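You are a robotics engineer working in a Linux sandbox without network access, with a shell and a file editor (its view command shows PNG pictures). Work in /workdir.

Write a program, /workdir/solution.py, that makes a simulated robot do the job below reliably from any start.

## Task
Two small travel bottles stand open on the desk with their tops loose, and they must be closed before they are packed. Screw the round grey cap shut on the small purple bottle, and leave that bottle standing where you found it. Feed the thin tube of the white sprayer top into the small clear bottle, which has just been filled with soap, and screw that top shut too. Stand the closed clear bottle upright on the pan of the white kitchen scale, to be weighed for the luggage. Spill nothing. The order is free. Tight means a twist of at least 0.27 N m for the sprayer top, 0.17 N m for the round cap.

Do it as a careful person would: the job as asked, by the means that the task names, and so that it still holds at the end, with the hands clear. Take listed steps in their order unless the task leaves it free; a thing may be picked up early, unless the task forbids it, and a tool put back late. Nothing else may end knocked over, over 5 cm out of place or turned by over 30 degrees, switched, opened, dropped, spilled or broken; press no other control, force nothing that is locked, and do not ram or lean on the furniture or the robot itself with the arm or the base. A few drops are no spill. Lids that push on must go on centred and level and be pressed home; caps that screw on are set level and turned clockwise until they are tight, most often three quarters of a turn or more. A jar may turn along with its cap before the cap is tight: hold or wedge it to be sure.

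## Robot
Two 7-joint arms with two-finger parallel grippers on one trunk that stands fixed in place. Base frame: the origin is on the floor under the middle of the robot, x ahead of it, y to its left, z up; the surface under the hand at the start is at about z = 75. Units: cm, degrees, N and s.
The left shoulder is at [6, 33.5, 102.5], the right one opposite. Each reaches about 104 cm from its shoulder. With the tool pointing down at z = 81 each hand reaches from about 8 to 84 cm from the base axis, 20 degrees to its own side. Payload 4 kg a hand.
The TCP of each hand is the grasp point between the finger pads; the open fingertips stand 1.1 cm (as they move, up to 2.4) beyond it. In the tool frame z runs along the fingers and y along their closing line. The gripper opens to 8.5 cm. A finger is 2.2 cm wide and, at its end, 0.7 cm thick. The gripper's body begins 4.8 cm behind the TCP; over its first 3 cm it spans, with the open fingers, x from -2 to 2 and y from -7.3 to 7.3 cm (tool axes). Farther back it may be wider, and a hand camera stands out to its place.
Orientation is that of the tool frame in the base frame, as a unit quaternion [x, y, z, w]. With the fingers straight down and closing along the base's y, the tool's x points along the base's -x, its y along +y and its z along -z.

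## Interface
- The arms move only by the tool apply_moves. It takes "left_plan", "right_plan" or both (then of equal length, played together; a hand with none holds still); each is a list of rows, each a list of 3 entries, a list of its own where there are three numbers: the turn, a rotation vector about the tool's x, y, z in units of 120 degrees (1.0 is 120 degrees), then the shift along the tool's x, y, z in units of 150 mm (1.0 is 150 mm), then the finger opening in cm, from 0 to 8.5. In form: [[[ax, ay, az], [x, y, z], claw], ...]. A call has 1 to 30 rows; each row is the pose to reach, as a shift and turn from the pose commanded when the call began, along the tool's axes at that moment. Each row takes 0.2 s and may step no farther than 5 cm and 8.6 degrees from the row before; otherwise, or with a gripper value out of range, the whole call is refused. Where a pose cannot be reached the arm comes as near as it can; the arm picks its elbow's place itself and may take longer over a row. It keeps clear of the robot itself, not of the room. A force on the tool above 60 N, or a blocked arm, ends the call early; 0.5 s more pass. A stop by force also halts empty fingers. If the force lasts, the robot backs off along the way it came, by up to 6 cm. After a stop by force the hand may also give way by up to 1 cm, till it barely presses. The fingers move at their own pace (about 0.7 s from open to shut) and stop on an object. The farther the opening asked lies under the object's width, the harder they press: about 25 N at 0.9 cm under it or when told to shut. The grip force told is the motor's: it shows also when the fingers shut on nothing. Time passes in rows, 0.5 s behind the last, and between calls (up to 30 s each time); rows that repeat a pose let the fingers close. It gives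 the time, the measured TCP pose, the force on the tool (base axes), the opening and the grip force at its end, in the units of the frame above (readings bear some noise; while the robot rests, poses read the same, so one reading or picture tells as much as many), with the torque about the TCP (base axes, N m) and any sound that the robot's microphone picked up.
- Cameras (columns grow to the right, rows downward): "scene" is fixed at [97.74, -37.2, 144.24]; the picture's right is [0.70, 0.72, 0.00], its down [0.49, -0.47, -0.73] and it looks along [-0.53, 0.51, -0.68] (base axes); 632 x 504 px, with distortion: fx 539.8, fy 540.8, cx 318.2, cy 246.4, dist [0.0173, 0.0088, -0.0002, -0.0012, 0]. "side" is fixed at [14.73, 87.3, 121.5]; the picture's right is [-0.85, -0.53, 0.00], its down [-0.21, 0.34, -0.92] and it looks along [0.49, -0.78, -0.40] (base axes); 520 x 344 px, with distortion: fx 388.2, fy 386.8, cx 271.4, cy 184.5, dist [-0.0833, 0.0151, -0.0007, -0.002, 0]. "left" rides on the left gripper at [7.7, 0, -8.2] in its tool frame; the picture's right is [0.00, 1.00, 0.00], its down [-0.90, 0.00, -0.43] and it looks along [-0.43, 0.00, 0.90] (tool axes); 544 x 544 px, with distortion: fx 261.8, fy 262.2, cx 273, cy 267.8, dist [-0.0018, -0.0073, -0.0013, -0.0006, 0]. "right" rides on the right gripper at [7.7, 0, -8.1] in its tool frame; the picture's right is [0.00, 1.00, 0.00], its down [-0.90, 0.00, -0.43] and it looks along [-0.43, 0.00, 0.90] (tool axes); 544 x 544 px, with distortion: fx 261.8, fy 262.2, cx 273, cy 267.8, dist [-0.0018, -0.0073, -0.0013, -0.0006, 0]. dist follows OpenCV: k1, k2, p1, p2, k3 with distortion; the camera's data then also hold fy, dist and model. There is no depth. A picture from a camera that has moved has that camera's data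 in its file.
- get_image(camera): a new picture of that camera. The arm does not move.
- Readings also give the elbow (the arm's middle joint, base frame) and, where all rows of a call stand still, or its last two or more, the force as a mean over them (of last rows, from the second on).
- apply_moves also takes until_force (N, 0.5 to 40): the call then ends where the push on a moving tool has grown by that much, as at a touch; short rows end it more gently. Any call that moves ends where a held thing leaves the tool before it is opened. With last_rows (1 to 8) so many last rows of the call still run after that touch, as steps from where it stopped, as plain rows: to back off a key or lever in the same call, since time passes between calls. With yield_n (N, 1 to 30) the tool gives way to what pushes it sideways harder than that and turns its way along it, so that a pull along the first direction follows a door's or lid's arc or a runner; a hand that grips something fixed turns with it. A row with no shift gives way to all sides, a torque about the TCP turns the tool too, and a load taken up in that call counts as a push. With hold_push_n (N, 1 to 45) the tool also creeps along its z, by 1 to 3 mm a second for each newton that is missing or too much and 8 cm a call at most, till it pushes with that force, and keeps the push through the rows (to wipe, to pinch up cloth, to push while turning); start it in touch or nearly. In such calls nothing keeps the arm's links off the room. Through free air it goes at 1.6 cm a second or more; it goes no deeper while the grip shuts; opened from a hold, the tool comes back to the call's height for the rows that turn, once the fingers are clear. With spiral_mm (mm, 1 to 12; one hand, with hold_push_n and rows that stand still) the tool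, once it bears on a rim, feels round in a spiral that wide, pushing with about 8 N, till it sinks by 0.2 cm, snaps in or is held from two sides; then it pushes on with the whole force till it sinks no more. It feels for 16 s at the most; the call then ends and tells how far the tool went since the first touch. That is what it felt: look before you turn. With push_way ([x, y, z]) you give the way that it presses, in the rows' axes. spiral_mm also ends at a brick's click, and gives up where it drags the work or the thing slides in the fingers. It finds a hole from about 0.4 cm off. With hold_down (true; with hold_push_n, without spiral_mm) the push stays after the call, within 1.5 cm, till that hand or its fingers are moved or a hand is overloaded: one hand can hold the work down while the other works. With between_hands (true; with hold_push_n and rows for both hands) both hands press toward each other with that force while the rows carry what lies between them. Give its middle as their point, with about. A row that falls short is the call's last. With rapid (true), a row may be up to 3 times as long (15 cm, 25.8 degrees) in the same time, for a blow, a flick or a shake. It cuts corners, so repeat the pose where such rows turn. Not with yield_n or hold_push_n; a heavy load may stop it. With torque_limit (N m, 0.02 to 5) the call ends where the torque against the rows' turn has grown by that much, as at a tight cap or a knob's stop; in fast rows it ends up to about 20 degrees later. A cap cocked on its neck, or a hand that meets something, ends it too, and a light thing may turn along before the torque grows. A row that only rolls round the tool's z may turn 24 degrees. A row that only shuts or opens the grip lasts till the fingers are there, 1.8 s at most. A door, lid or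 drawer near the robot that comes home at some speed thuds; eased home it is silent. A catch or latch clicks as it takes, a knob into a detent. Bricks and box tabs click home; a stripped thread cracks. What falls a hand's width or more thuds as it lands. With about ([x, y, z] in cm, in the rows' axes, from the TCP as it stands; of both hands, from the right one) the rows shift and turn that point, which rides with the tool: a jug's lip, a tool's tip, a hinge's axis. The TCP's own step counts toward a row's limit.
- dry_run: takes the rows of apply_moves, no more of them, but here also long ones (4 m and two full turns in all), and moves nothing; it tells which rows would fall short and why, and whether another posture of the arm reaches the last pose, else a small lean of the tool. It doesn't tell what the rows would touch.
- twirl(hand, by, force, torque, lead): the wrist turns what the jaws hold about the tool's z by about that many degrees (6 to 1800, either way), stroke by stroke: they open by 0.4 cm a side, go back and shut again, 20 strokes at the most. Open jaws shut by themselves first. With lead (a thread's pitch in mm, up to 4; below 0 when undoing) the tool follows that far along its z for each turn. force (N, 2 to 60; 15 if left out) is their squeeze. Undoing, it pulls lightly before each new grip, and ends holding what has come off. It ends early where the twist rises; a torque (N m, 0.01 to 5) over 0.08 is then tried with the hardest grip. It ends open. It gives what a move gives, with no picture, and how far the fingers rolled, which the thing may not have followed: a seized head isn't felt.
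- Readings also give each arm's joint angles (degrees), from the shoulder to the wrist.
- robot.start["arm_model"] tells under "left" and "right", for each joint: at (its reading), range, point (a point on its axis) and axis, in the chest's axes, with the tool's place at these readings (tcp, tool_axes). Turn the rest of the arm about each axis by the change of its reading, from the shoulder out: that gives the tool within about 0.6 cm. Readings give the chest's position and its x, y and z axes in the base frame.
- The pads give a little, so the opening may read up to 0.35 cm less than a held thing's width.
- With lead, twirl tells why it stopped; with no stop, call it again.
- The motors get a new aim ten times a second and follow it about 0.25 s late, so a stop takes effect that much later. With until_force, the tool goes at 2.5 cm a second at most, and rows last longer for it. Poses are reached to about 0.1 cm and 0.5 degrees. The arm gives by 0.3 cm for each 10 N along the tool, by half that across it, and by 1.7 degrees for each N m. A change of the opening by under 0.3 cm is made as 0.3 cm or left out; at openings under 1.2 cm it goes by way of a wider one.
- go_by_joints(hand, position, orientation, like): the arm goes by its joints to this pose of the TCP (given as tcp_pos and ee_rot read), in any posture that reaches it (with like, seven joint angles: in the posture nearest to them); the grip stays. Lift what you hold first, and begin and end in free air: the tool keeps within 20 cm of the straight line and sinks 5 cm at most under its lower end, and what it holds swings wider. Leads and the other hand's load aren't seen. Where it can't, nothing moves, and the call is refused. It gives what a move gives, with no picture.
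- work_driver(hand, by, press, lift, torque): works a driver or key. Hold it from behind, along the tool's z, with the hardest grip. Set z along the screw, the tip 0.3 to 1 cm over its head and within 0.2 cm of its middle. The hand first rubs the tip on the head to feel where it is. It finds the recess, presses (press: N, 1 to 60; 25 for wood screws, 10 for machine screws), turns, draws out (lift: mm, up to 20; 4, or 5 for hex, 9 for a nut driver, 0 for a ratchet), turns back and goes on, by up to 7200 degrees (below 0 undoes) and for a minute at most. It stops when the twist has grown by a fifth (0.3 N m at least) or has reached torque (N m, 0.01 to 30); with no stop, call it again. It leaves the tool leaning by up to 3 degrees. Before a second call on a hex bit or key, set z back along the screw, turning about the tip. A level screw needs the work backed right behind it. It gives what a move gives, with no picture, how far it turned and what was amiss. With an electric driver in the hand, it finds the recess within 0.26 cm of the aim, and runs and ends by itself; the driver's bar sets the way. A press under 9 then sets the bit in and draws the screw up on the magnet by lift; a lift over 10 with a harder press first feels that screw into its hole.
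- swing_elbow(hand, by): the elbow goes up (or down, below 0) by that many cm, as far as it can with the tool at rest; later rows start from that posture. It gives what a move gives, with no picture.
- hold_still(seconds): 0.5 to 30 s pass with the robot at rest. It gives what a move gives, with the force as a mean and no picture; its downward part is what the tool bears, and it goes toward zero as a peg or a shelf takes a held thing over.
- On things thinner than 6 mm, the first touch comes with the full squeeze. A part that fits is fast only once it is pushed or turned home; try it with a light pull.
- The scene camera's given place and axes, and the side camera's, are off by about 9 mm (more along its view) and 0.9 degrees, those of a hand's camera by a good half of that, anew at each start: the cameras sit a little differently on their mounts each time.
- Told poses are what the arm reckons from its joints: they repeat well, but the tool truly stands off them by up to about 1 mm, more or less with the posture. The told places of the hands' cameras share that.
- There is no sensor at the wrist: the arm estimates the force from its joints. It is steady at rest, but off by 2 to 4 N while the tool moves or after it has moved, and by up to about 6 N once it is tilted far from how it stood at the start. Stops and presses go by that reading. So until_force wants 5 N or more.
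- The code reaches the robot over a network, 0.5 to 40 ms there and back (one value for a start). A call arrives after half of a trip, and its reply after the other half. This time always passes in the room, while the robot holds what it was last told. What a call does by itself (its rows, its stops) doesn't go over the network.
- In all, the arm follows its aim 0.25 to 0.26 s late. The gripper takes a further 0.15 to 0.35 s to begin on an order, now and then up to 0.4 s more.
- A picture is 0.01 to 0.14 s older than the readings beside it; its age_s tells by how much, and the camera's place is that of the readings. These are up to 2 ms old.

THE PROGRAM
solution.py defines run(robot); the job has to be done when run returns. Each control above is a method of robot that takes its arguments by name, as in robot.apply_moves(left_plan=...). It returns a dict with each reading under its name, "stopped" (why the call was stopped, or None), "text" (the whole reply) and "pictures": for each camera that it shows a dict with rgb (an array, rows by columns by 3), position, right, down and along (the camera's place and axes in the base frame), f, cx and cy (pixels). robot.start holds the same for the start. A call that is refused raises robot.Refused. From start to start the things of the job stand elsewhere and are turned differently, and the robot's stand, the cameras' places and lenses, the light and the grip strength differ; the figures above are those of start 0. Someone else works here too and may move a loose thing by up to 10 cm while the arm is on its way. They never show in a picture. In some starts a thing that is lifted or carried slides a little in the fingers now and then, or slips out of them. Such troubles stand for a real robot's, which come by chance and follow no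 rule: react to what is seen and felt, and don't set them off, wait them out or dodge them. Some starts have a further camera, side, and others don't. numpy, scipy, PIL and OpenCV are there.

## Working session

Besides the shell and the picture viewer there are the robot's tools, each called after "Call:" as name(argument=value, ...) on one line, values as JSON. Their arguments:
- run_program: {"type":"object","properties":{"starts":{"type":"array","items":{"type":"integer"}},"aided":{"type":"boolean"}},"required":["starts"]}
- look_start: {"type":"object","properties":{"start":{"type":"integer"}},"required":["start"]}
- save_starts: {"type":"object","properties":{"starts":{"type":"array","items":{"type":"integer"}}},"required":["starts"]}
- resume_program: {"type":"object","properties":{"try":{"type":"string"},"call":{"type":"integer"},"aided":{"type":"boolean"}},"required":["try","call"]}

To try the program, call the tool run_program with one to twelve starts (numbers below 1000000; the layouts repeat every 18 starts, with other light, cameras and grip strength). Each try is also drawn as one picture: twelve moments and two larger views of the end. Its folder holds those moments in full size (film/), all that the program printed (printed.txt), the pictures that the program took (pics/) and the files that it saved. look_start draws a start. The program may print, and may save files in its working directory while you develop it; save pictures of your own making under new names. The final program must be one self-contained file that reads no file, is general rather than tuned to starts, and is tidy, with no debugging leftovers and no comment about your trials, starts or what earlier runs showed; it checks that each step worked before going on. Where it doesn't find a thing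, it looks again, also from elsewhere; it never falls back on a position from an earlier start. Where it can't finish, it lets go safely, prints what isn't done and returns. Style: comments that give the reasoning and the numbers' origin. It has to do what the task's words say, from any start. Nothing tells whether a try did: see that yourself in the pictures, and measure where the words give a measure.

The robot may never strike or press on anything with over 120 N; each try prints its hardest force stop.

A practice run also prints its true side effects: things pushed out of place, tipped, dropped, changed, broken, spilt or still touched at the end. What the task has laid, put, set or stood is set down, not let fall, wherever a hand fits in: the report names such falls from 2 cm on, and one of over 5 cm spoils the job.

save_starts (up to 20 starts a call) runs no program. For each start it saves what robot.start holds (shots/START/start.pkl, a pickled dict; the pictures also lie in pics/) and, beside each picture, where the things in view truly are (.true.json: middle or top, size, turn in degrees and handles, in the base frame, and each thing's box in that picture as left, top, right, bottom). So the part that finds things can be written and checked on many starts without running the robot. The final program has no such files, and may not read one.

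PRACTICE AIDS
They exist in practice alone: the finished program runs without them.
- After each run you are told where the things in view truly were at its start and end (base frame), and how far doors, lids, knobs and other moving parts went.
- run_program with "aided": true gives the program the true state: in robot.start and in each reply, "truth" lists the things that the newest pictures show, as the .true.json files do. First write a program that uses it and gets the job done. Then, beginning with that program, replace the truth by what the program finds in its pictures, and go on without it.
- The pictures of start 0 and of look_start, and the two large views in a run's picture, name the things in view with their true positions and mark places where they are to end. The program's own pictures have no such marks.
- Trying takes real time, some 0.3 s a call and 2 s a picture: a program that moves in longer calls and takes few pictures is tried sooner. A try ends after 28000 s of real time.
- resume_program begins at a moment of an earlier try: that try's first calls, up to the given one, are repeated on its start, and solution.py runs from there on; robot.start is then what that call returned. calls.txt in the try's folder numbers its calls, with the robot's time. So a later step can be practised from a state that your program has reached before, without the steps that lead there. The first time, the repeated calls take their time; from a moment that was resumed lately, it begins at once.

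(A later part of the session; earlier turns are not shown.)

```bash
cd /workdir && ls && ls src dev && wc -l src/*.py && cat build.sh && cat src/p0_head.py
```

```text
__pycache__
build.sh
dev
pics
runs
shots
solution.py
src
src_old_v1
start0
tab.py
dev:
base.py
c1.py
c2.py
c3.py
cal.pkl
d1.py
d2.py
d3.py
d4.py
data.py
e1.py
e10.py
e11.py
e2.py
e3.py
e4.py
e5.py
e6.py
e7.py
e8.py
e9.py
g1.py
kin.py
mont.py
s1.py
s2.py
see.py
tplan.py
truecal.pkl

src:
dev_tail.py
p0_head.py
p1_arm.py
p2_things.py
p3a_core.py
p4_plan.py
p5_job.py
stub_eyes.py
   66 src/dev_tail.py
   97 src/p0_head.py
  341 src/p1_arm.py
  130 src/p2_things.py
  159 src/p3a_core.py
  242 src/p4_plan.py
  366 src/p5_job.py
   33 src/stub_eyes.py
 1434 total
#!/bin/bash
cd /workdir/src
case $1 in
 stub) cat p0_head.py p1_arm.py p3a_core.py p2_things.py stub_eyes.py p4_plan.py p5_job.py dev_tail.py > ../solution.py;;
 dev) cat p0_head.py p1_arm.py p3a_core.py p2_things.py p3_see.py p4_plan.py p5_job.py dev_tail.py > ../solution.py;;
 final) cat p0_head.py p1_arm.py p3a_core.py p2_things.py p3_see.py p4_plan.py p5_job.py | grep -v '^ *note(' > ../solution.py;;
esac
python -m py_compile ../solution.py
"""Close two travel bottles and stand the clear one on the kitchen scale.

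One hand holds a bottle from the side while it stands on the desk; the other sets the top on and
screws it down from above. Things are found by laying their outlines over the hand cameras'
pictures, and are looked at again before each grasp. Lengths are in cm, angles in degrees.
"""
from collections import namedtuple

import cv2
import numpy as np
from scipy.spatial.transform import Rotation

DESK = 75.0             # height of the desk, from the robot's description
UP = np.array([0.0, 0.0, 1.0])
WIDE = 8.5              # the gripper's full opening
SAFE_HEIGHT = 13.0      # over the desk: the tallest thing of the job, a closed bottle, is 11.3 high

Pose = namedtuple("Pose", "p R")    # a place and the axes (columns) there, in the base frame


class Setback(Exception):
    """A step did not work out; the stage may be begun again from a fresh look."""


class Refusal(Setback):
    """The robot refused a call, and nothing moved."""


class Unfinished(Exception):
    """The stage cannot be done."""


def unit(v):
    v = np.asarray(v, float)
    return v / np.linalg.norm(v, axis=-1, keepdims=True)


def heading(azimuth):
    a = np.radians(azimuth)
    return np.array([np.cos(a), np.sin(a), 0.0])


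def azimuth_of(v):
    return float(np.degrees(np.arctan2(v[1], v[0])))


def wrap(angle):
    return (angle + 180.0) % 360.0 - 180.0


def turn(vector):
    """The matrix of a rotation vector given in degrees."""
    return Rotation.from_rotvec(vector, degrees=True).as_matrix()


def turn_between(R0, R1):
    """The rotation vector (degrees, in the axes R0) that takes R0 to R1."""
    return Rotation.from_matrix(np.swapaxes(R0, -1, -2) @ R1).as_rotvec(degrees=True)


def aim(azimuth, pitch):
    """Tool axes with the fingers along azimuth, pitch below level, closing level.

    The camera is on top; with a pitch over 90 the hand has tipped over and it is underneath.
    """
    h, p = heading(azimuth), np.radians(pitch)
    z = np.cos(p) * h - np.sin(p) * UP
    x = np.sin(p) * h + np.cos(p) * UP
    return np.column_stack([x, np.cross(z, x), z])


def shifted(pose, by):
    return Pose(pose.p + by, pose.R)


def carried(by, local):
    """The pose of something that has the pose local in the frame by."""
    return Pose(by.p + local.p @ by.R.T, by.R @ local.R)


def seen_from(frame, pose):
    """The other way round: a pose in that frame."""
    return Pose((pose.p - frame.p) @ frame.R, frame.R.T @ pose.R)


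def between(a, b, step, angle):
    """Poses from a (left out) straight to b, at most step and angle apart."""
    w = turn_between(a.R, b.R)
    n = int(max(np.linalg.norm(b.p - a.p) / step, np.linalg.norm(w) / angle)) + 1
    parts = np.arange(1, n + 1)[:, None] / n
    return [Pose(p, R) for p, R in zip(a.p + parts * (b.p - a.p), a.R @ turn(parts * w))]


def stacked(poses):
    return Pose(np.array([s.p for s in poses]), np.array([s.R for s in poses]))
```

```bash
cd /workdir && cat src/p1_arm.py
```

```text
# ------------------------------------------------------------------------------------------------
# The arm: its joints, the room it takes up, and its moves
# ------------------------------------------------------------------------------------------------

class Chain:
    """Kinematics of one arm, from the start's arm_model. All methods take many postures at once."""

    LEVER = 30.0            # cm that one radian of turn counts for: about the length of the hand
    SWIVELS = (0, 20, 40)   # of the elbow, from straight up outward

    def __init__(self, start, side):
        model = start["arm_model"][side]
        chest, origin = np.array(start["chest axes"]).T, np.array(start["chest position"])
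        self.at, self.range = np.array(model["at"]), np.array(model["range"])
        self.points = np.array(model["point"]) @ chest.T + origin
        self.axes = unit(np.array(model["axis"]) @ chest.T)
        self.cross = np.array([np.cross(np.eye(3), a) for a in self.axes])
        self.tcp = chest @ model["tcp"] + origin
        self.tool = Rotation.from_matrix(chest @ np.array(model["tool_axes"]).T).as_matrix()
        self.shoulder = self.points[1]
        self.lengths = np.linalg.norm(np.diff([*self.points[1::2], self.tcp], axis=0), axis=1)
        # With all joints at 0 the arm stands straight up, and they turn about z and y by turns.
        # The two arms are mirror images, so their z joints count opposite ways.
        s = np.sign(self.axes[0, 2])
        self.sense = np.array([s, 1, -s, 1, -s, 1, -s])
        joints = Rotation.identity()
        for axis, angle in zip("zyzyzyz", self.at * self.sense):
            joints = joints * Rotation.from_euler(axis, angle, degrees=True)
        self.flange = joints.inv() * Rotation.from_matrix(self.tool)

    def forward(self, q):
        """The tool's pose, and a point on each joint's axis with that axis."""
        R, t = np.tile(np.eye(3), (len(q), 1, 1)), np.zeros((len(q), 3))
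        points, axes = np.empty((len(q), 7, 3)), np.empty((len(q), 7, 3))
        for i, K in enumerate(self.cross):
            points[:, i], axes[:, i] = R @ self.points[i] + t, R @ self.axes[i]
            a = np.radians(q[:, i] - self.at[i])[:, None, None]
            R = R @ (np.eye(3) + np.sin(a) * K + (1 - np.cos(a)) * (K @ K))
            t = points[:, i] - R @ self.points[i]
        return Pose(R @ self.tcp + t, R @ self.tool), points, axes

    def solve(self, goal, q, rounds=4):
        """Damped least squares from q on, much as the robot follows rows. Gives q and the miss."""
        for _ in range(rounds):
            tool, points, axes = self.forward(q)
            twist = Rotation.from_matrix(goal.R @ np.swapaxes(tool.R, 1, 2)).as_rotvec()
            miss = np.hstack([goal.p - tool.p, self.LEVER * twist])
            Jt = np.concatenate([np.cross(axes, tool.p[:, None] - points), self.LEVER * axes], 2)
            step = Jt @ np.linalg.solve(np.swapaxes(Jt, 1, 2) @ Jt + 2 * np.eye(6), miss[:, :, None])
            step = np.degrees(step[:, :, 0])
            q = q + step / np.maximum(1, np.abs(step).max(1, keepdims=True) / 20)
        return q, np.linalg.norm(miss, axis=1)

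    def postures(self, goal):
        """For each goal, the postures with the elbow at each of SWIVELS and the wrist bent either way.

        Shoulder and wrist are ball joints to within about a centimetre, which solve then makes good.
        """
        upper, fore, reach = self.lengths
        line = goal.p - reach * goal.R[:, :, 2] - self.shoulder
        span = np.clip(np.linalg.norm(line, axis=1, keepdims=True), upper - fore + 1, upper + fore - 0.1)
        at_shoulder = np.arccos((upper ** 2 + span ** 2 - fore ** 2) / (2 * upper * span))
        bend = np.degrees(np.arccos((span ** 2 - upper ** 2 - fore ** 2) / (2 * upper * fore)))
        line, found = unit(line), []
        for swivel in self.SWIVELS:
            hinge = Rotation.from_rotvec(-np.sign(self.shoulder[1]) * swivel * line, degrees=True).apply(
                unit(np.cross(UP, line)))
            along = Rotation.from_rotvec(-at_shoulder * hinge).apply(line)
            arm = Rotation.from_matrix(np.stack([np.cross(hinge, along), hinge, along], 2))
            first = arm.as_euler("ZYZ", degrees=True)
            first = np.where(np.abs(first[:, 2:]) > 100, first * [1, -1, 1] + [180, 0, 180], first)
            wrist = (arm * Rotation.from_euler("y", bend, degrees=True)).inv() * Rotation.from_matrix(goal.R)
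            last = (wrist * self.flange.inv()).as_euler("ZYZ", degrees=True)
            found += [np.hstack([first, bend, twin]) for twin in (last, last * [1, -1, 1] + [180, 0, 180])]
        q = wrap(np.stack(found, 1) * self.sense)
        goal = Pose(np.repeat(goal.p, len(found), 0), np.repeat(goal.R, len(found), 0))
        return wrap(self.solve(goal, q.reshape(-1, 7))[0]).reshape(q.shape)

    def strain(self, q):
        """How awkward postures are: 0 when easy, infinite within 6 degrees of a joint's stop."""
        room = np.minimum(q - self.range[:, 0], self.range[:, 1] - q)
        cost = (np.maximum(0, 1 - room / [40, 25, 40, 20, 45, 20, 45]) ** 2).sum(-1) * 4
        cost += 2 * np.maximum(0, 1 - np.abs(q[..., 5]) / 25) ** 2      # a straight wrist is singular,
        cost += 2 * np.maximum(0, 1 - q[..., 1] / 20) ** 2              # an upright upper arm too,
        cost += 3 * np.maximum(0, 1 - (q[..., 3] - 12) / 25) ** 2       # and so is a straight elbow
        return np.where((room.min(-1) < 6) | (q[..., 3] < 15), np.inf, cost)


def fingertip(opening):
    """How far the fingertips stand beyond the TCP: they swing on links 5.7 long, from 1.1 to 2.4."""
    return np.sqrt(5.715 ** 2 - (opening / 2 - 0.6) ** 2) - 3.3


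def hand_boxes(opening):
    """The hand as boxes in the tool frame, rows of (x0, y0, z0), (x1, y1, z1); y counts both ways."""
    half, tip = opening / 2, fingertip(opening)
    return np.array([
        [(-1.1, half, tip - 3.8), (1.1, half + 0.8, tip)],                      # pad
        [(-0.8, half, tip - 3.8), (0.8, half + 1.5, tip - 1.2)],                # back of the pad
        [(-2.0, half, -4.8), (2.0, half + 2.8, tip - 3.4)],                     # finger links
        [(-2.0, 0.0, -9.0), (2.0, 6.4 + 0.9 * (opening / WIDE) ** 2, -4.6)],    # palm and knuckles
        [(-3.7, 0.0, -16.5), (3.7, 3.7, -7.8)],                                 # motor housing
        [(-5.6, 0.0, -12.0), (0.0, 2.0, -8.0)],                                 # plug on the underside
        [(0.0, 0.0, -11.5), (10.0, 1.4, -8.0)],                                 # camera on its bracket
        [(0.0, 0.0, -16.5), (7.5, 4.5, -14.3)]])                                # module on the wrist


def box_points(boxes, count):
    """A lattice of count points a side in each box, and their mirror images in y."""
    steps = np.linspace(0, 1, count)
    lattice = np.stack(np.meshgrid(steps, steps, steps), -1).reshape(-1, 3)
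    points = (boxes[:, :1] + lattice * (boxes[:, 1:] - boxes[:, :1])).reshape(-1, 3)
    return np.vstack([points, points * [1, -1, 1]])


def box_gaps(boxes, local):
    """Distance from points in the tool frame to the nearest box."""
    local = np.stack([local[..., 0], np.abs(local[..., 1]), local[..., 2]], -1)[..., None, :]
    out = np.maximum(np.maximum(boxes[:, 0] - local, local - boxes[:, 1]), 0)
    return np.sqrt((out * out).sum(-1).min(-1))


LINK_RADIUS = 4.8       # of the arm's tubes and joints


def link_points(joints):
    """Centres of the balls that stand for the arm from the elbow to the gripper's flange."""
    parts = np.linspace(0, 1, 8)[:, None]
    elbow, wrist, flange = (joints[..., None, i, :] for i in (3, 5, 6))
    return np.concatenate([elbow + parts * (wrist - elbow),
                           wrist + parts[::2] * 0.85 * (flange - wrist)], -2)


class Room:
    """What a hand must keep off: the desk, the scale, points on things, and balls of the other arm."""

    def __init__(self, points, balls=None, scale=None):
        self.points, self.scale = np.asarray(points, np.float32).reshape(-1, 3), scale
        self.balls = np.zeros((0, 3)) if balls is None else balls

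    def with_arm(self, chain, q, opening):
        tool, joints, _ = chain.forward(q[None])
        hand = box_points(hand_boxes(opening), 4) @ tool.R[0].T + tool.p[0]
        return Room(np.vstack([self.points, hand]), np.vstack([self.balls, link_points(joints)[0]]), self.scale)

    def hand_gap(self, tool, boxes):
        """The least clearance of the hand at each of these poses."""
        corners = box_points(boxes, 2) @ np.swapaxes(tool.R, 1, 2) + tool.p[:, None]
        pads = np.arange(corners.shape[1]) % (8 * len(boxes)) < 8       # they may come 0.2 over the desk
        gaps = (corners[..., 2] - floor_under(corners, self.scale, 0.5) + 0.55 * pads).min(1)
        boxes = boxes.astype(np.float32)
        for i, (p, R) in enumerate(zip(*tool)):
            for points, radius in ((self.points, 0.0), (self.balls, LINK_RADIUS)):
                local = ((points - p) @ R).astype(np.float32)
                near = local[(np.abs(local - [2, 0, -7]) < np.array([11, 10, 13]) + radius).all(1)]
                if len(near):
                    gaps[i] = min(gaps[i], box_gaps(boxes, near).min() - radius)
        return gaps

    def link_gap(self, joints):
        """The least clearance of the arm's links in each of these postures."""
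        own = link_points(joints)
        gaps = (own[..., 2] - DESK).min(-1)
        gaps = np.minimum(gaps, 76.0 - np.abs(own[..., 1]).max(-1))     # no farther out than needed
        gaps = np.minimum(gaps, np.linalg.norm(own[..., :2], axis=-1).min(-1) - 8)     # the robot's mast
        # The robot refuses to bring its arms within about 3.5 of each other.
        for points, radius in ((self.points[::3], 0.0), (self.balls, LINK_RADIUS + 3.0)):
            if len(points):
                square = (own ** 2).sum(-1)[..., None] + (points ** 2).sum(-1) - 2 * own @ points.T
                gaps = np.minimum(gaps, np.sqrt(np.maximum(square.min((-2, -1)), 0)) - radius)
        return gaps - LINK_RADIUS


MARGIN = 0.7            # least clearance; things are placed to about 0.2 and the arm to 0.1
Plan = namedtuple("Plan", "cost index route first last")    # first, last: postures at the route's ends


class Hand:
    """One arm with its gripper. link.reading is the robot's latest reply."""

    def __init__(self, link, side):
        self.link, self.side = link, side
        self.chain = Chain(link.reading, side)
        self.asked = WIDE           # the opening last asked for
        self.held = None            # the thing between the fingers,
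        self.in_hand = None         # its pose in the tool frame,
        self.taken_by = None        # and the plan by which it was taken
        self.barred = []            # postures that the arm could not get to
        self.way_out = []           # poses that lead back up to SAFE_HEIGHT, the nearest last

    def read(self, name):
        return np.array(self.link.reading[f"{self.side}_{name}"], float)

    @property
    def pose(self):
        return Pose(self.read("tcp_pos"), Rotation.from_quat(self.read("ee_rot")).as_matrix())

    @property
    def joints(self):
        return self.read("joint angles")

    @property
    def opening(self):
        return float(self.read("opening"))

    def rows(self, poses):
        here = self.pose
        return [[(turn_between(here.R, s.R) / 120).tolist(), ((s.p - here.p) @ here.R / 15).tolist(),
                 self.asked] for s in poses]

    def play(self, rows, **options):
        return self.link.call("apply_moves", **{self.side + "_plan": rows}, **options)["stopped"]

    def grip(self, opening):
        self.asked = float(opening)
        self.play([[[0, 0, 0], [0, 0, 0], self.asked]])
        return self.opening

    def move(self, *goals, step=3.0, angle=8.0):
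        """Go through the goals in straight lines, step cm a row at most."""
        poses = [self.pose]
        for goal in goals:
            poses += between(poses[-1], goal, step, angle)
        for i in range(1, len(poses), 30):
            stopped = self.play(self.rows(poses[i:i + 30]))
            if stopped:
                raise Setback(f"the {self.side} hand was stopped: {stopped}")
            if np.linalg.norm(self.pose.p - poses[i:i + 30][-1].p) > 0.8:
                raise Setback(f"the {self.side} hand fell short of its goal")

    def roll(self, angle):
        """Turn about the tool's z. In rows of over 10 degrees the elbow would join in and wander off."""
        angles = np.linspace(0, angle, int(abs(angle) / 10) + 2)[1:]
        stopped = self.play([[[0, 0, a / 120], [0, 0, 0], self.asked] for a in angles])
        if stopped:
            raise Setback(f"the {self.side} hand was stopped: {stopped}")

    def choose(self, routes, boxes, room, extra=0.0, start=None, margin=MARGIN):
        """Plans for those routes (lists of poses) that the arm can follow, the easiest first.

        extra is each route's own cost. With start the arm must begin from that posture.
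        """
        paths, costs, kept = [], [], []
        for i, route in enumerate(routes):
            if room.hand_gap(stacked(route[1:]), boxes).min() < margin:
                continue
            path = route[:1] + [s for a, b in zip(route, route[1:]) for s in between(a, b, 2.5, 12)]
            gap = room.hand_gap(stacked(path), boxes).min()
            if gap >= margin:
                paths.append(path)
                costs.append(np.broadcast_to(extra, len(routes))[i] + max(0.0, 1.8 - gap) * 1.5)
                kept.append(i)
        if not paths:
            return []
        if start is None:
            first = self.chain.postures(stacked([path[0] for path in paths]))
        else:
            first = np.tile(start, (len(paths), 1, 1))
        kinds = first.shape[1]
        q = first = first.reshape(-1, 7)
        worst = np.zeros(len(q))
        for posture in self.barred:
            worst[np.abs(first - posture)[:, :4].max(1) < 8] = np.inf
        for k in range(max(map(len, paths))):
            goal = stacked([path[min(k, len(path) - 1)] for path in paths for _ in range(kinds)])
            before = q
            q, miss = self.chain.solve(goal, q)
            gap = room.link_gap(self.chain.forward(q)[1])
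            blocked = (miss > 0.3) | (gap < 1.5) | (np.abs(q - before).max(1) > 40)
            worst = np.maximum(worst, np.where(blocked, np.inf, self.chain.strain(q)))
        total = worst + np.repeat(costs, kinds) + np.abs(first - self.joints).max(1) / 200
        total += 0.25 * (np.arange(len(q)) % kinds // 2)        # an outward elbow only where it helps
        best = total.reshape(-1, kinds).argmin(1) + kinds * np.arange(len(paths))
        plans = [Plan(total[j], i, routes[i], first[j], q[j]) for i, j in zip(kept, best) if total[j] < np.inf]
        return sorted(plans, key=lambda plan: plan.cost)

    def is_free(self, corners, boxes, room):
        """Whether the path through these postures stays up high and off the other arm."""
        q = np.vstack([np.linspace(a, b, int(np.abs(b - a).max() / 4) + 2) for a, b in zip(corners, corners[1:])])
        if (q < self.chain.range[:, 0] + 2).any() or (q > self.chain.range[:, 1] - 2).any():
            return False
        tool, joints, _ = self.chain.forward(q)
        points = box_points(boxes, 2) @ np.swapaxes(tool.R, 1, 2) + tool.p[:, None]
        # Beyond the things of the job stands taller clutter, and behind the hands the robot's trunk.
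        height = (points[..., 2] - DESK - np.clip(points[..., 0] - 82, 0, 10)).min(1) - SAFE_HEIGHT + 1.5
        behind = points[..., 0].min(1) - 16
        for gaps in (lambda: height, lambda: behind, lambda: room.link_gap(joints) - 1.5,
                     lambda: room.hand_gap(tool, boxes) - 2):
            gaps = gaps()
            if gaps.min() < min(0.0, gaps[0] - 0.2, gaps[-1] - 0.2):     # the ends may be tighter
                return False
        return True

    def travel(self, goal, posture, boxes, room):
        """Go to a pose at SAFE_HEIGHT by the joints, by way of one other posture if need be."""
        spread = np.random.default_rng(0).normal(size=(400, 7)) * [25, 20, 20, 25, 40, 35, 40]
        spread *= np.linspace(0.2, 1.5, len(spread))[:, None]
        detours = [None] + list(spread + [0, -10, 0, 0, 0, 0, 0])      # leaning back lifts the hand
        refusals = 0
        for detour in detours:
            here = self.joints
            corners = [here, posture] if detour is None else [here, (here + posture) / 2 + detour, posture]
            if not self.is_free(corners, boxes, room):
                continue
            try:
                for a, b in zip(corners, corners[1:]):
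                    self.hop(a, b, goal if b is posture else None)
                return
            except Refusal:
                refusals += 1
                if refusals > 5:
                    break
        self.barred.append(posture)
        raise Setback(f"no free way for the {self.side} arm")

    def hop(self, a, b, goal):
        """Follow the joints' straight line in short hops, so that the robot keeps to that line."""
        count = int(np.abs((b - a) / [45, 45, 45, 45, 70, 45, 100]).max()) + 1
        for k, q in enumerate(np.linspace(a, b, count + 1)[1:], 1):
            tool = self.chain.forward(q[None])[0]
            p, R = goal if goal is not None and k == count else (tool.p[0], tool.R[0])
            reply = self.link.call("go_by_joints", hand=self.side, position=p.tolist(), like=q.tolist(),
                                   orientation=Rotation.from_matrix(R).as_quat().tolist())
            if reply["stopped"]:
                raise Setback(f"the {self.side} arm was stopped: {reply['stopped']}")


class Link:
    """The robot and its latest readings."""

    def __init__(self, robot):
        self.robot, self.reading = robot, robot.start

    def call(self, name, **arguments):
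        try:
            self.reading = getattr(self.robot, name)(**arguments)
        except self.robot.Refused as reason:
            raise Refusal(f"{name} was refused: {reason}") from None
        return self.reading
```

```bash
cd /workdir && cat src/p3a_core.py src/p2_things.py
```

```text
# ------------------------------------------------------------------------------------------------
# Outlines and pictures
# ------------------------------------------------------------------------------------------------
# An outline is an array with a row for each sample: a point (3), the edge's direction there (3),
# a radius, and the normal (3) of a face that must be turned to the camera for the edge to show,
# or zeros. With a radius the edge is the silhouette of a rod that runs through the point.

NEAR, FAR = 1, -1


def line(a, b, count, radius=0.0):
    a, b = np.array(a, float), np.array(b, float)
    parts = (np.arange(count)[:, None] + 0.5) / count
    return np.hstack([a + parts * (b - a), np.tile([*unit(b - a), radius, 0, 0, 0], (count, 1))])


def wall(radius, low, high, count):
    """Both sides of a cylinder round the z axis."""
    return np.vstack([line((0, 0, low), (0, 0, high), count, r) for r in (radius, -radius)])


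def ring(radius, height, count, part=0, rounding=0.0):
    """A circle round the z axis: all of it, or its NEAR or FAR part."""
    a = (np.arange(count) + 0.5) * 2 * np.pi / count
    out = np.column_stack([np.cos(a), np.sin(a), 0 * a])
    return np.hstack([(radius - rounding) * out + (height - rounding) * UP, np.cross(UP, out),
                      np.full((count, 1), rounding), part * out])


def frame(length, width, middle, count, corner):
    """The sides of a level rectangle, short of its corners."""
    x, y = np.array([length / 2, 0, 0]), np.array([0, width / 2, 0])
    return np.vstack([line(middle + s * a - b + corner * unit(b), middle + s * a + b - corner * unit(b), count)
                      for a, b in ((x, y), (y, x)) for s in (1, -1)])


def moved(outline, pose):
    p, R = pose
    return np.hstack([outline[:, :3] @ R.T + p, outline[:, 3:6] @ R.T, outline[:, 6:7], outline[:, 7:] @ R.T])


def circles(radius, heights, count=10):
    """Bare points round the z axis."""
    return np.vstack([ring(radius, z, count)[:, :3] for z in heights])


def sample(image, u, v):
    """The image's values at many places; nothing outside it."""
    return np.concatenate([cv2.remap(image, u[i:i + 30000], v[i:i + 30000], cv2.INTER_LINEAR)
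                           for i in range(0, len(u), 30000)])


def blurred(image, sigma):
    return cv2.GaussianBlur(image, (0, 0), sigma)


class View:
    """A picture of a hand's camera, freed of distortion."""

    def __init__(self, picture, tool, opening):
        self.focal, self.centre = np.array([picture["f"], picture["fy"]]), np.array([picture["cx"], picture["cy"]])
        lens = np.vstack([np.column_stack([np.diag(self.focal), self.centre]), UP])
        self.rgb = cv2.undistort(np.asarray(picture["rgb"]), lens, np.asarray(picture["dist"], float))
        self.told = self.camera = Pose(np.array(picture["position"], float), Rotation.from_matrix(
            np.column_stack([picture[axis] for axis in ("right", "down", "along")])).as_matrix())
        self.tool, self.opening = tool, opening
        self.free = np.zeros(self.rgb.shape[:2], np.float32)
        self.free[6:-6, 6:-6] = 1
        self.fields = {}

    def pixels(self, points):
        local = (points - self.camera.p) @ self.camera.R
        return local[..., :2] / np.maximum(local[..., 2:], 1) * self.focal + self.centre

    def settle(self, mount):
        """Shift the camera to where it truly sits on the hand, and blank the hand's own fingers."""
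        self.camera = shifted(self.told, self.tool.R @ mount)
        hand = np.zeros(self.free.shape, np.uint8)
        for box in hand_boxes(self.opening)[:4]:
            for corners in box_points(box[None], 2).reshape(2, 8, 3):
                corners = self.pixels(corners @ self.tool.R.T + self.tool.p)
                cv2.fillConvexPoly(hand, cv2.convexHull(corners.astype(np.int32)), 1)
        self.free[cv2.dilate(hand, np.ones((7, 7), np.uint8)) > 0] = 0
        self.fields = {}

    def edges(self, sigma):
        """Per pixel the edge's strength as a vector at twice its angle, and whether the view is free.

        Taking away a wider blur drops the soft shadows; dividing by the neighbourhood makes the
        faint edge of a grey cap on the desk count about as much as a bold one.
        """
        if sigma not in self.fields:
            image = np.sqrt(self.rgb.astype(np.float32) + 8) @ np.float32([[1, 1, 1], [1, -1, 1], [1, 0, -2]])
            image = blurred(image, sigma) - blurred(image, 3 * sigma)
            gx, gy = (cv2.Sobel(image, -1, *way, scale=sigma / 8) for way in ((1, 0), (0, 1)))
            grain = np.median((gx * gx + gy * gy)[self.free > 0][::7], axis=0) + np.float32(P['floor'])**2
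            xx, yy, xy = ((a * b) @ (1 / grain) for a, b in ((gx, gx), (gy, gy), (gx, gy)))
            around = blurred(xx + yy, P['around'] * sigma) + P['base']
            gain = self.free / np.sqrt(around * (xx + yy + P['base2']))
            self.fields[sigma] = np.dstack([(xx - yy) * gain, 2 * xy * gain, self.free]).astype(np.float32)
        return self.fields[sigma]

    def trace(self, outline, poses):
        """Where the outline falls for each of the poses: column, row, the edge's direction, and if it shows."""
        R = (self.camera.R.T @ poses.R).astype(np.float32)
        origin = ((poses.p - self.camera.p) @ self.camera.R).astype(np.float32)
        outline = outline.astype(np.float32)
        (x, y, z), (a, b, c), (k, l, m) = (np.moveaxis(R @ outline[:, i:i + 3].T, -2, 0) for i in (0, 3, 7))
        x, y, z = x + origin[:, :1], y + origin[:, 1:2], z + origin[:, 2:]
        n = np.array([y * c - z * b, z * a - x * c, x * b - y * a])     # across both the ray and the edge
        radius = outline[:, 6]
        reach = radius / np.sqrt(np.maximum((n * n).sum(0) - radius ** 2, 1e-2))
        x, y, z = x + reach * n[0], y + reach * n[1], z + reach * n[2]
        shows = (z > 1) & (x * k + y * l + z * m <= 0)
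        z = np.maximum(z, 1)
        x, y = x / z, y / z
        u, v = (np.float32(f) * w + np.float32(middle) for f, w, middle in zip(self.focal, (x, y), self.centre))
        return u, v, a - x * c, b - y * c, shows

    def match(self, outline, poses, sigma):
        """For each pose and sample: how well the picture has that edge there, and how much it counts."""
        u, v, du, dv, shows = self.trace(outline, poses)
        field = sample(self.edges(sigma), u, v)
        fit = ((dv * dv - du * du) * field[..., 0] - 2 * du * dv * field[..., 1]) / (du * du + dv * dv + 1e-9)
        return fit * shows, field[..., 2] * shows


def evidence(views, outline, poses, sigma):
    """The mean fit of an outline over all views; what is hardly in view counts for less."""
    total, count = np.zeros(len(poses.p)), np.full(len(poses.p), P['shrink'] * len(outline))
    for view in views:
        near = np.flatnonzero((np.abs(view.pixels(poses.p) - view.centre) < 1.4 * view.centre).all(1))
        for part in np.array_split(near, len(near) // 2000 + 1) if len(near) else ():
            fit, weight = view.match(outline, Pose(poses.p[part], poses.R[part]), sigma)
            total[part] += fit.sum(1)
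            count[part] += weight.sum(1)
    return total / count


def climb(score, seeds, spread, rounds, tries=60):
    """Improve each seed (a row of numbers) by trying others round it, ever closer. Gives them and their scores."""
    random = np.random.default_rng(0)
    for k in range(rounds):
        steps = random.uniform(-1, 1, (tries, seeds.shape[1])) * spread * 0.6 ** k
        steps[0] = 0
        trials = seeds[:, None] + steps
        scores = score(trials.reshape(-1, seeds.shape[1])).reshape(len(seeds), tries)
        seeds = trials[np.arange(len(seeds)), scores.argmax(1)]
    return seeds, scores.max(1)


def distinct(rows, scores, apart, count):
    """Indices of the best rows whose places lie apart."""
    scores, chosen = scores.copy(), []
    while len(chosen) < count and scores.max() > -np.inf:
        chosen.append(scores.argmax())
        scores[np.linalg.norm(rows[:, :2] - rows[chosen[-1], :2], axis=1) < apart] = -np.inf
    return chosen
P=dict(shrink=0.5,floor=[0.06,0.02,0.03],around=2.5,base=12,base2=12)
# ------------------------------------------------------------------------------------------------
# The things of the job. Their measures were taken from close pictures; z runs along a thing's axis.
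# ------------------------------------------------------------------------------------------------

class Thing:
    """hull: points that a hand must keep off. outline: its edges. spots: places on it and their tints."""

    yaws = (0.0,)           # to try in a search; one will do for a round thing that stands
    rest = Pose(np.zeros(3), np.eye(3))     # how it lies on a surface, at a yaw of 0

    def __init__(self):
        self.pose = None    # while it is not known, or sits on a bottle

    @property
    def place(self):
        return None if self.pose is None else self.pose.p

    def points(self):
        return self.hull @ self.pose.R.T + self.pose.p

    def resting(self, rows, scale):
        """The poses for rows of x, y and yaw, on the desk or on the scale."""
        yaw = turn(rows[:, 2:] * UP)
        foot = np.column_stack([rows[:, :2], np.zeros(len(rows))])
        foot[:, 2] = floor_under(foot, scale)
        return Pose(foot + yaw @ self.rest.p, yaw @ self.rest.R)

    def row(self, pose):
        """The other way round: x, y and yaw of a pose."""
        yaw = pose.R @ self.rest.R.T
        return np.append((pose.p - yaw @ self.rest.p)[:2], azimuth_of(yaw[:, 0]))


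class Cap(Thing):
    """Its place is the middle of its rim."""

    name, radius = "round cap", 1.52
    seat = Pose(6.65 * UP, np.eye(3))       # on its bottle, before it is turned
    TWIST = 0.35            # N m; 0.17 are asked for, and the wrist's reading strays by about 0.15
    hull = circles(1.55, (0.4, 1.7, 3.0))
    outline = np.vstack([wall(1.51, 0, 2.4, 5), ring(1.5, 0, 20, NEAR), ring(1.51, 3.05, 24, FAR, 0.6)])
    # It is a shade bluer than the desk round it.
    spots = [(circles(0.6, (0.8, 2.2), 3), "lilac", 0.6), (circles(3.1, (1.5,), 8), "lilac", -0.6),
             (circles(0.6, (0.8, 2.2), 3), "pale", 0.5)]


class Sprayer(Thing):
    """Its place is the middle of its ribbed collar; z runs along the tube."""

    name, radius = "sprayer top", 1.22
    TUBE = 6.65             # from the collar's middle to the tube's tip
    seat = Pose(7.95 * UP, turn([180, 0, 0]))
    TWIST = 0.45            # 0.27 are asked for
    yaws = np.arange(0.0, 360.0, 15.0)
    rest = Pose(1.29 * UP, turn([0, 83, 0]))        # on its collar and its hood, the tube 7 degrees up
    hull = np.vstack([circles(1.22, (-0.65, 0.65)), circles(1.0, (-3.0, -2.2, -1.4)),
                      circles(0.3, np.linspace(1.5, TUBE, 7), 3)])
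    outline = np.vstack([wall(1.24, -0.6, 0.6, 3), ring(1.18, 0.65, 12, NEAR), ring(1.1, -0.63, 12, NEAR),
                         wall(0.93, -2.9, -0.8, 4), wall(0.7, -2.6, -1.4, 2), ring(0.8, -2.95, 8, NEAR),
                         wall(0.32, 0.8, 1.7, 2), wall(0.12, 2.0, 6.6, 8)])
    spots = [(circles(0.7, (-0.3, 0.2), 4), "pale", 0.5), (circles(0.2, (-2.3, -1.8), 2), "pale", 0.3)]


class Bottle(Thing):
    """Its place is the middle of its foot."""

    def __init__(self, name, radius, mouth, top, body, neck, spots):
        super().__init__()
        self.name, self.radius, self.mouth, self.top = name, radius, mouth, top
        self.body, self.neck, self.spots = np.vstack(body), np.vstack(neck), spots
        self.capped = self.tight = False

    @property
    def hull(self):
        own = circles(self.radius, np.linspace(0.5, self.mouth, 8))
        return np.vstack([own, self.top.hull @ self.top.seat.R.T + self.top.seat.p]) if self.capped else own

    @property
    def outline(self):
        if not self.capped:
            return np.vstack([self.body, self.neck])
        return np.vstack([self.body, moved(self.top.outline, shifted(self.top.seat, -0.3 * UP))])


def purple_bottle(top):
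    return Bottle("purple bottle", 1.6, 7.5, top,
                  body=[wall(1.6, 0.3, 5.5, 7), ring(1.6, 5.5, 20, NEAR), ring(1.6, 0.3, 16, NEAR)],
                  neck=[ring(0.94, 7.52, 20), wall(0.97, 6.8, 7.5, 1)],
                  spots=[(circles(0.8, (0.8, 2.0, 3.2), 4), "violet", 0.5)])


def clear_bottle(top):
    return Bottle("clear bottle", 1.45, 7.8, top,
                  body=[wall(1.38, 0.2, 5.3, 8), ring(1.45, 0.3, 16, NEAR), ring(1.32, 2.85, 16), ring(1.4, 5.5, 12)],
                  neck=[ring(0.92, 6.5, 10), ring(0.9, 7.7, 16)],
                  spots=[(circles(0.6, (2.0, 2.8), 4), "soap", 0.3)])


class Scale(Thing):
    """Its place is the middle of its foot; x runs from its display to its far end."""

    name = "kitchen scale"
    LENGTH, WIDTH, HEIGHT = 22.0, 17.0, 1.8
    PAN = np.array([1.8, 0.0, HEIGHT])          # the middle of the part behind the display and the key
    KEY = np.array([-8.65, -5.45, HEIGHT])
    yaws = np.arange(0.0, 360.0, 10.0)
    rest = Pose(-KEY * [1, 1, 0], np.eye(3))    # a search turns it about its black key
    hull = frame(LENGTH, WIDTH, (0, 0, HEIGHT), 16, 0.0)[:, :3]
    outline = np.vstack([moved(ring(0.9, 0.1, 16), Pose(KEY, np.eye(3))), frame(2.3, 6.0, (-8.6, 0, HEIGHT), 5, 0.1),
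                         frame(LENGTH, WIDTH, (0, 0, HEIGHT), 8, 2.5)])
    spots = [(KEY + circles(0.65, (0.1,), 6), "dark", 0.5), (KEY + circles(1.6, (0.0,), 6), "pale", 0.3),
             (np.array([(x, y, HEIGHT) for x in (-9.2, -8.0) for y in (-2.4, 2.4)]), "green", 0.5),
             (circles(5.0, (HEIGHT,), 6), "pale", 0.3)]

    @property
    def pan(self):
        return self.pose.p + self.pose.R @ self.PAN

    def covers(self, points, margin):
        local = np.abs((points - self.pose.p) @ self.pose.R)
        return (local[..., 0] < self.LENGTH / 2 + margin) & (local[..., 1] < self.WIDTH / 2 + margin)


def floor_under(points, scale, margin=0.0):
    """The height of what things stand on there: the scale, if it is known, or the desk."""
    if scale is None or scale.pose is None:
        return DESK
    return DESK + scale.HEIGHT * scale.covers(points, margin)
```

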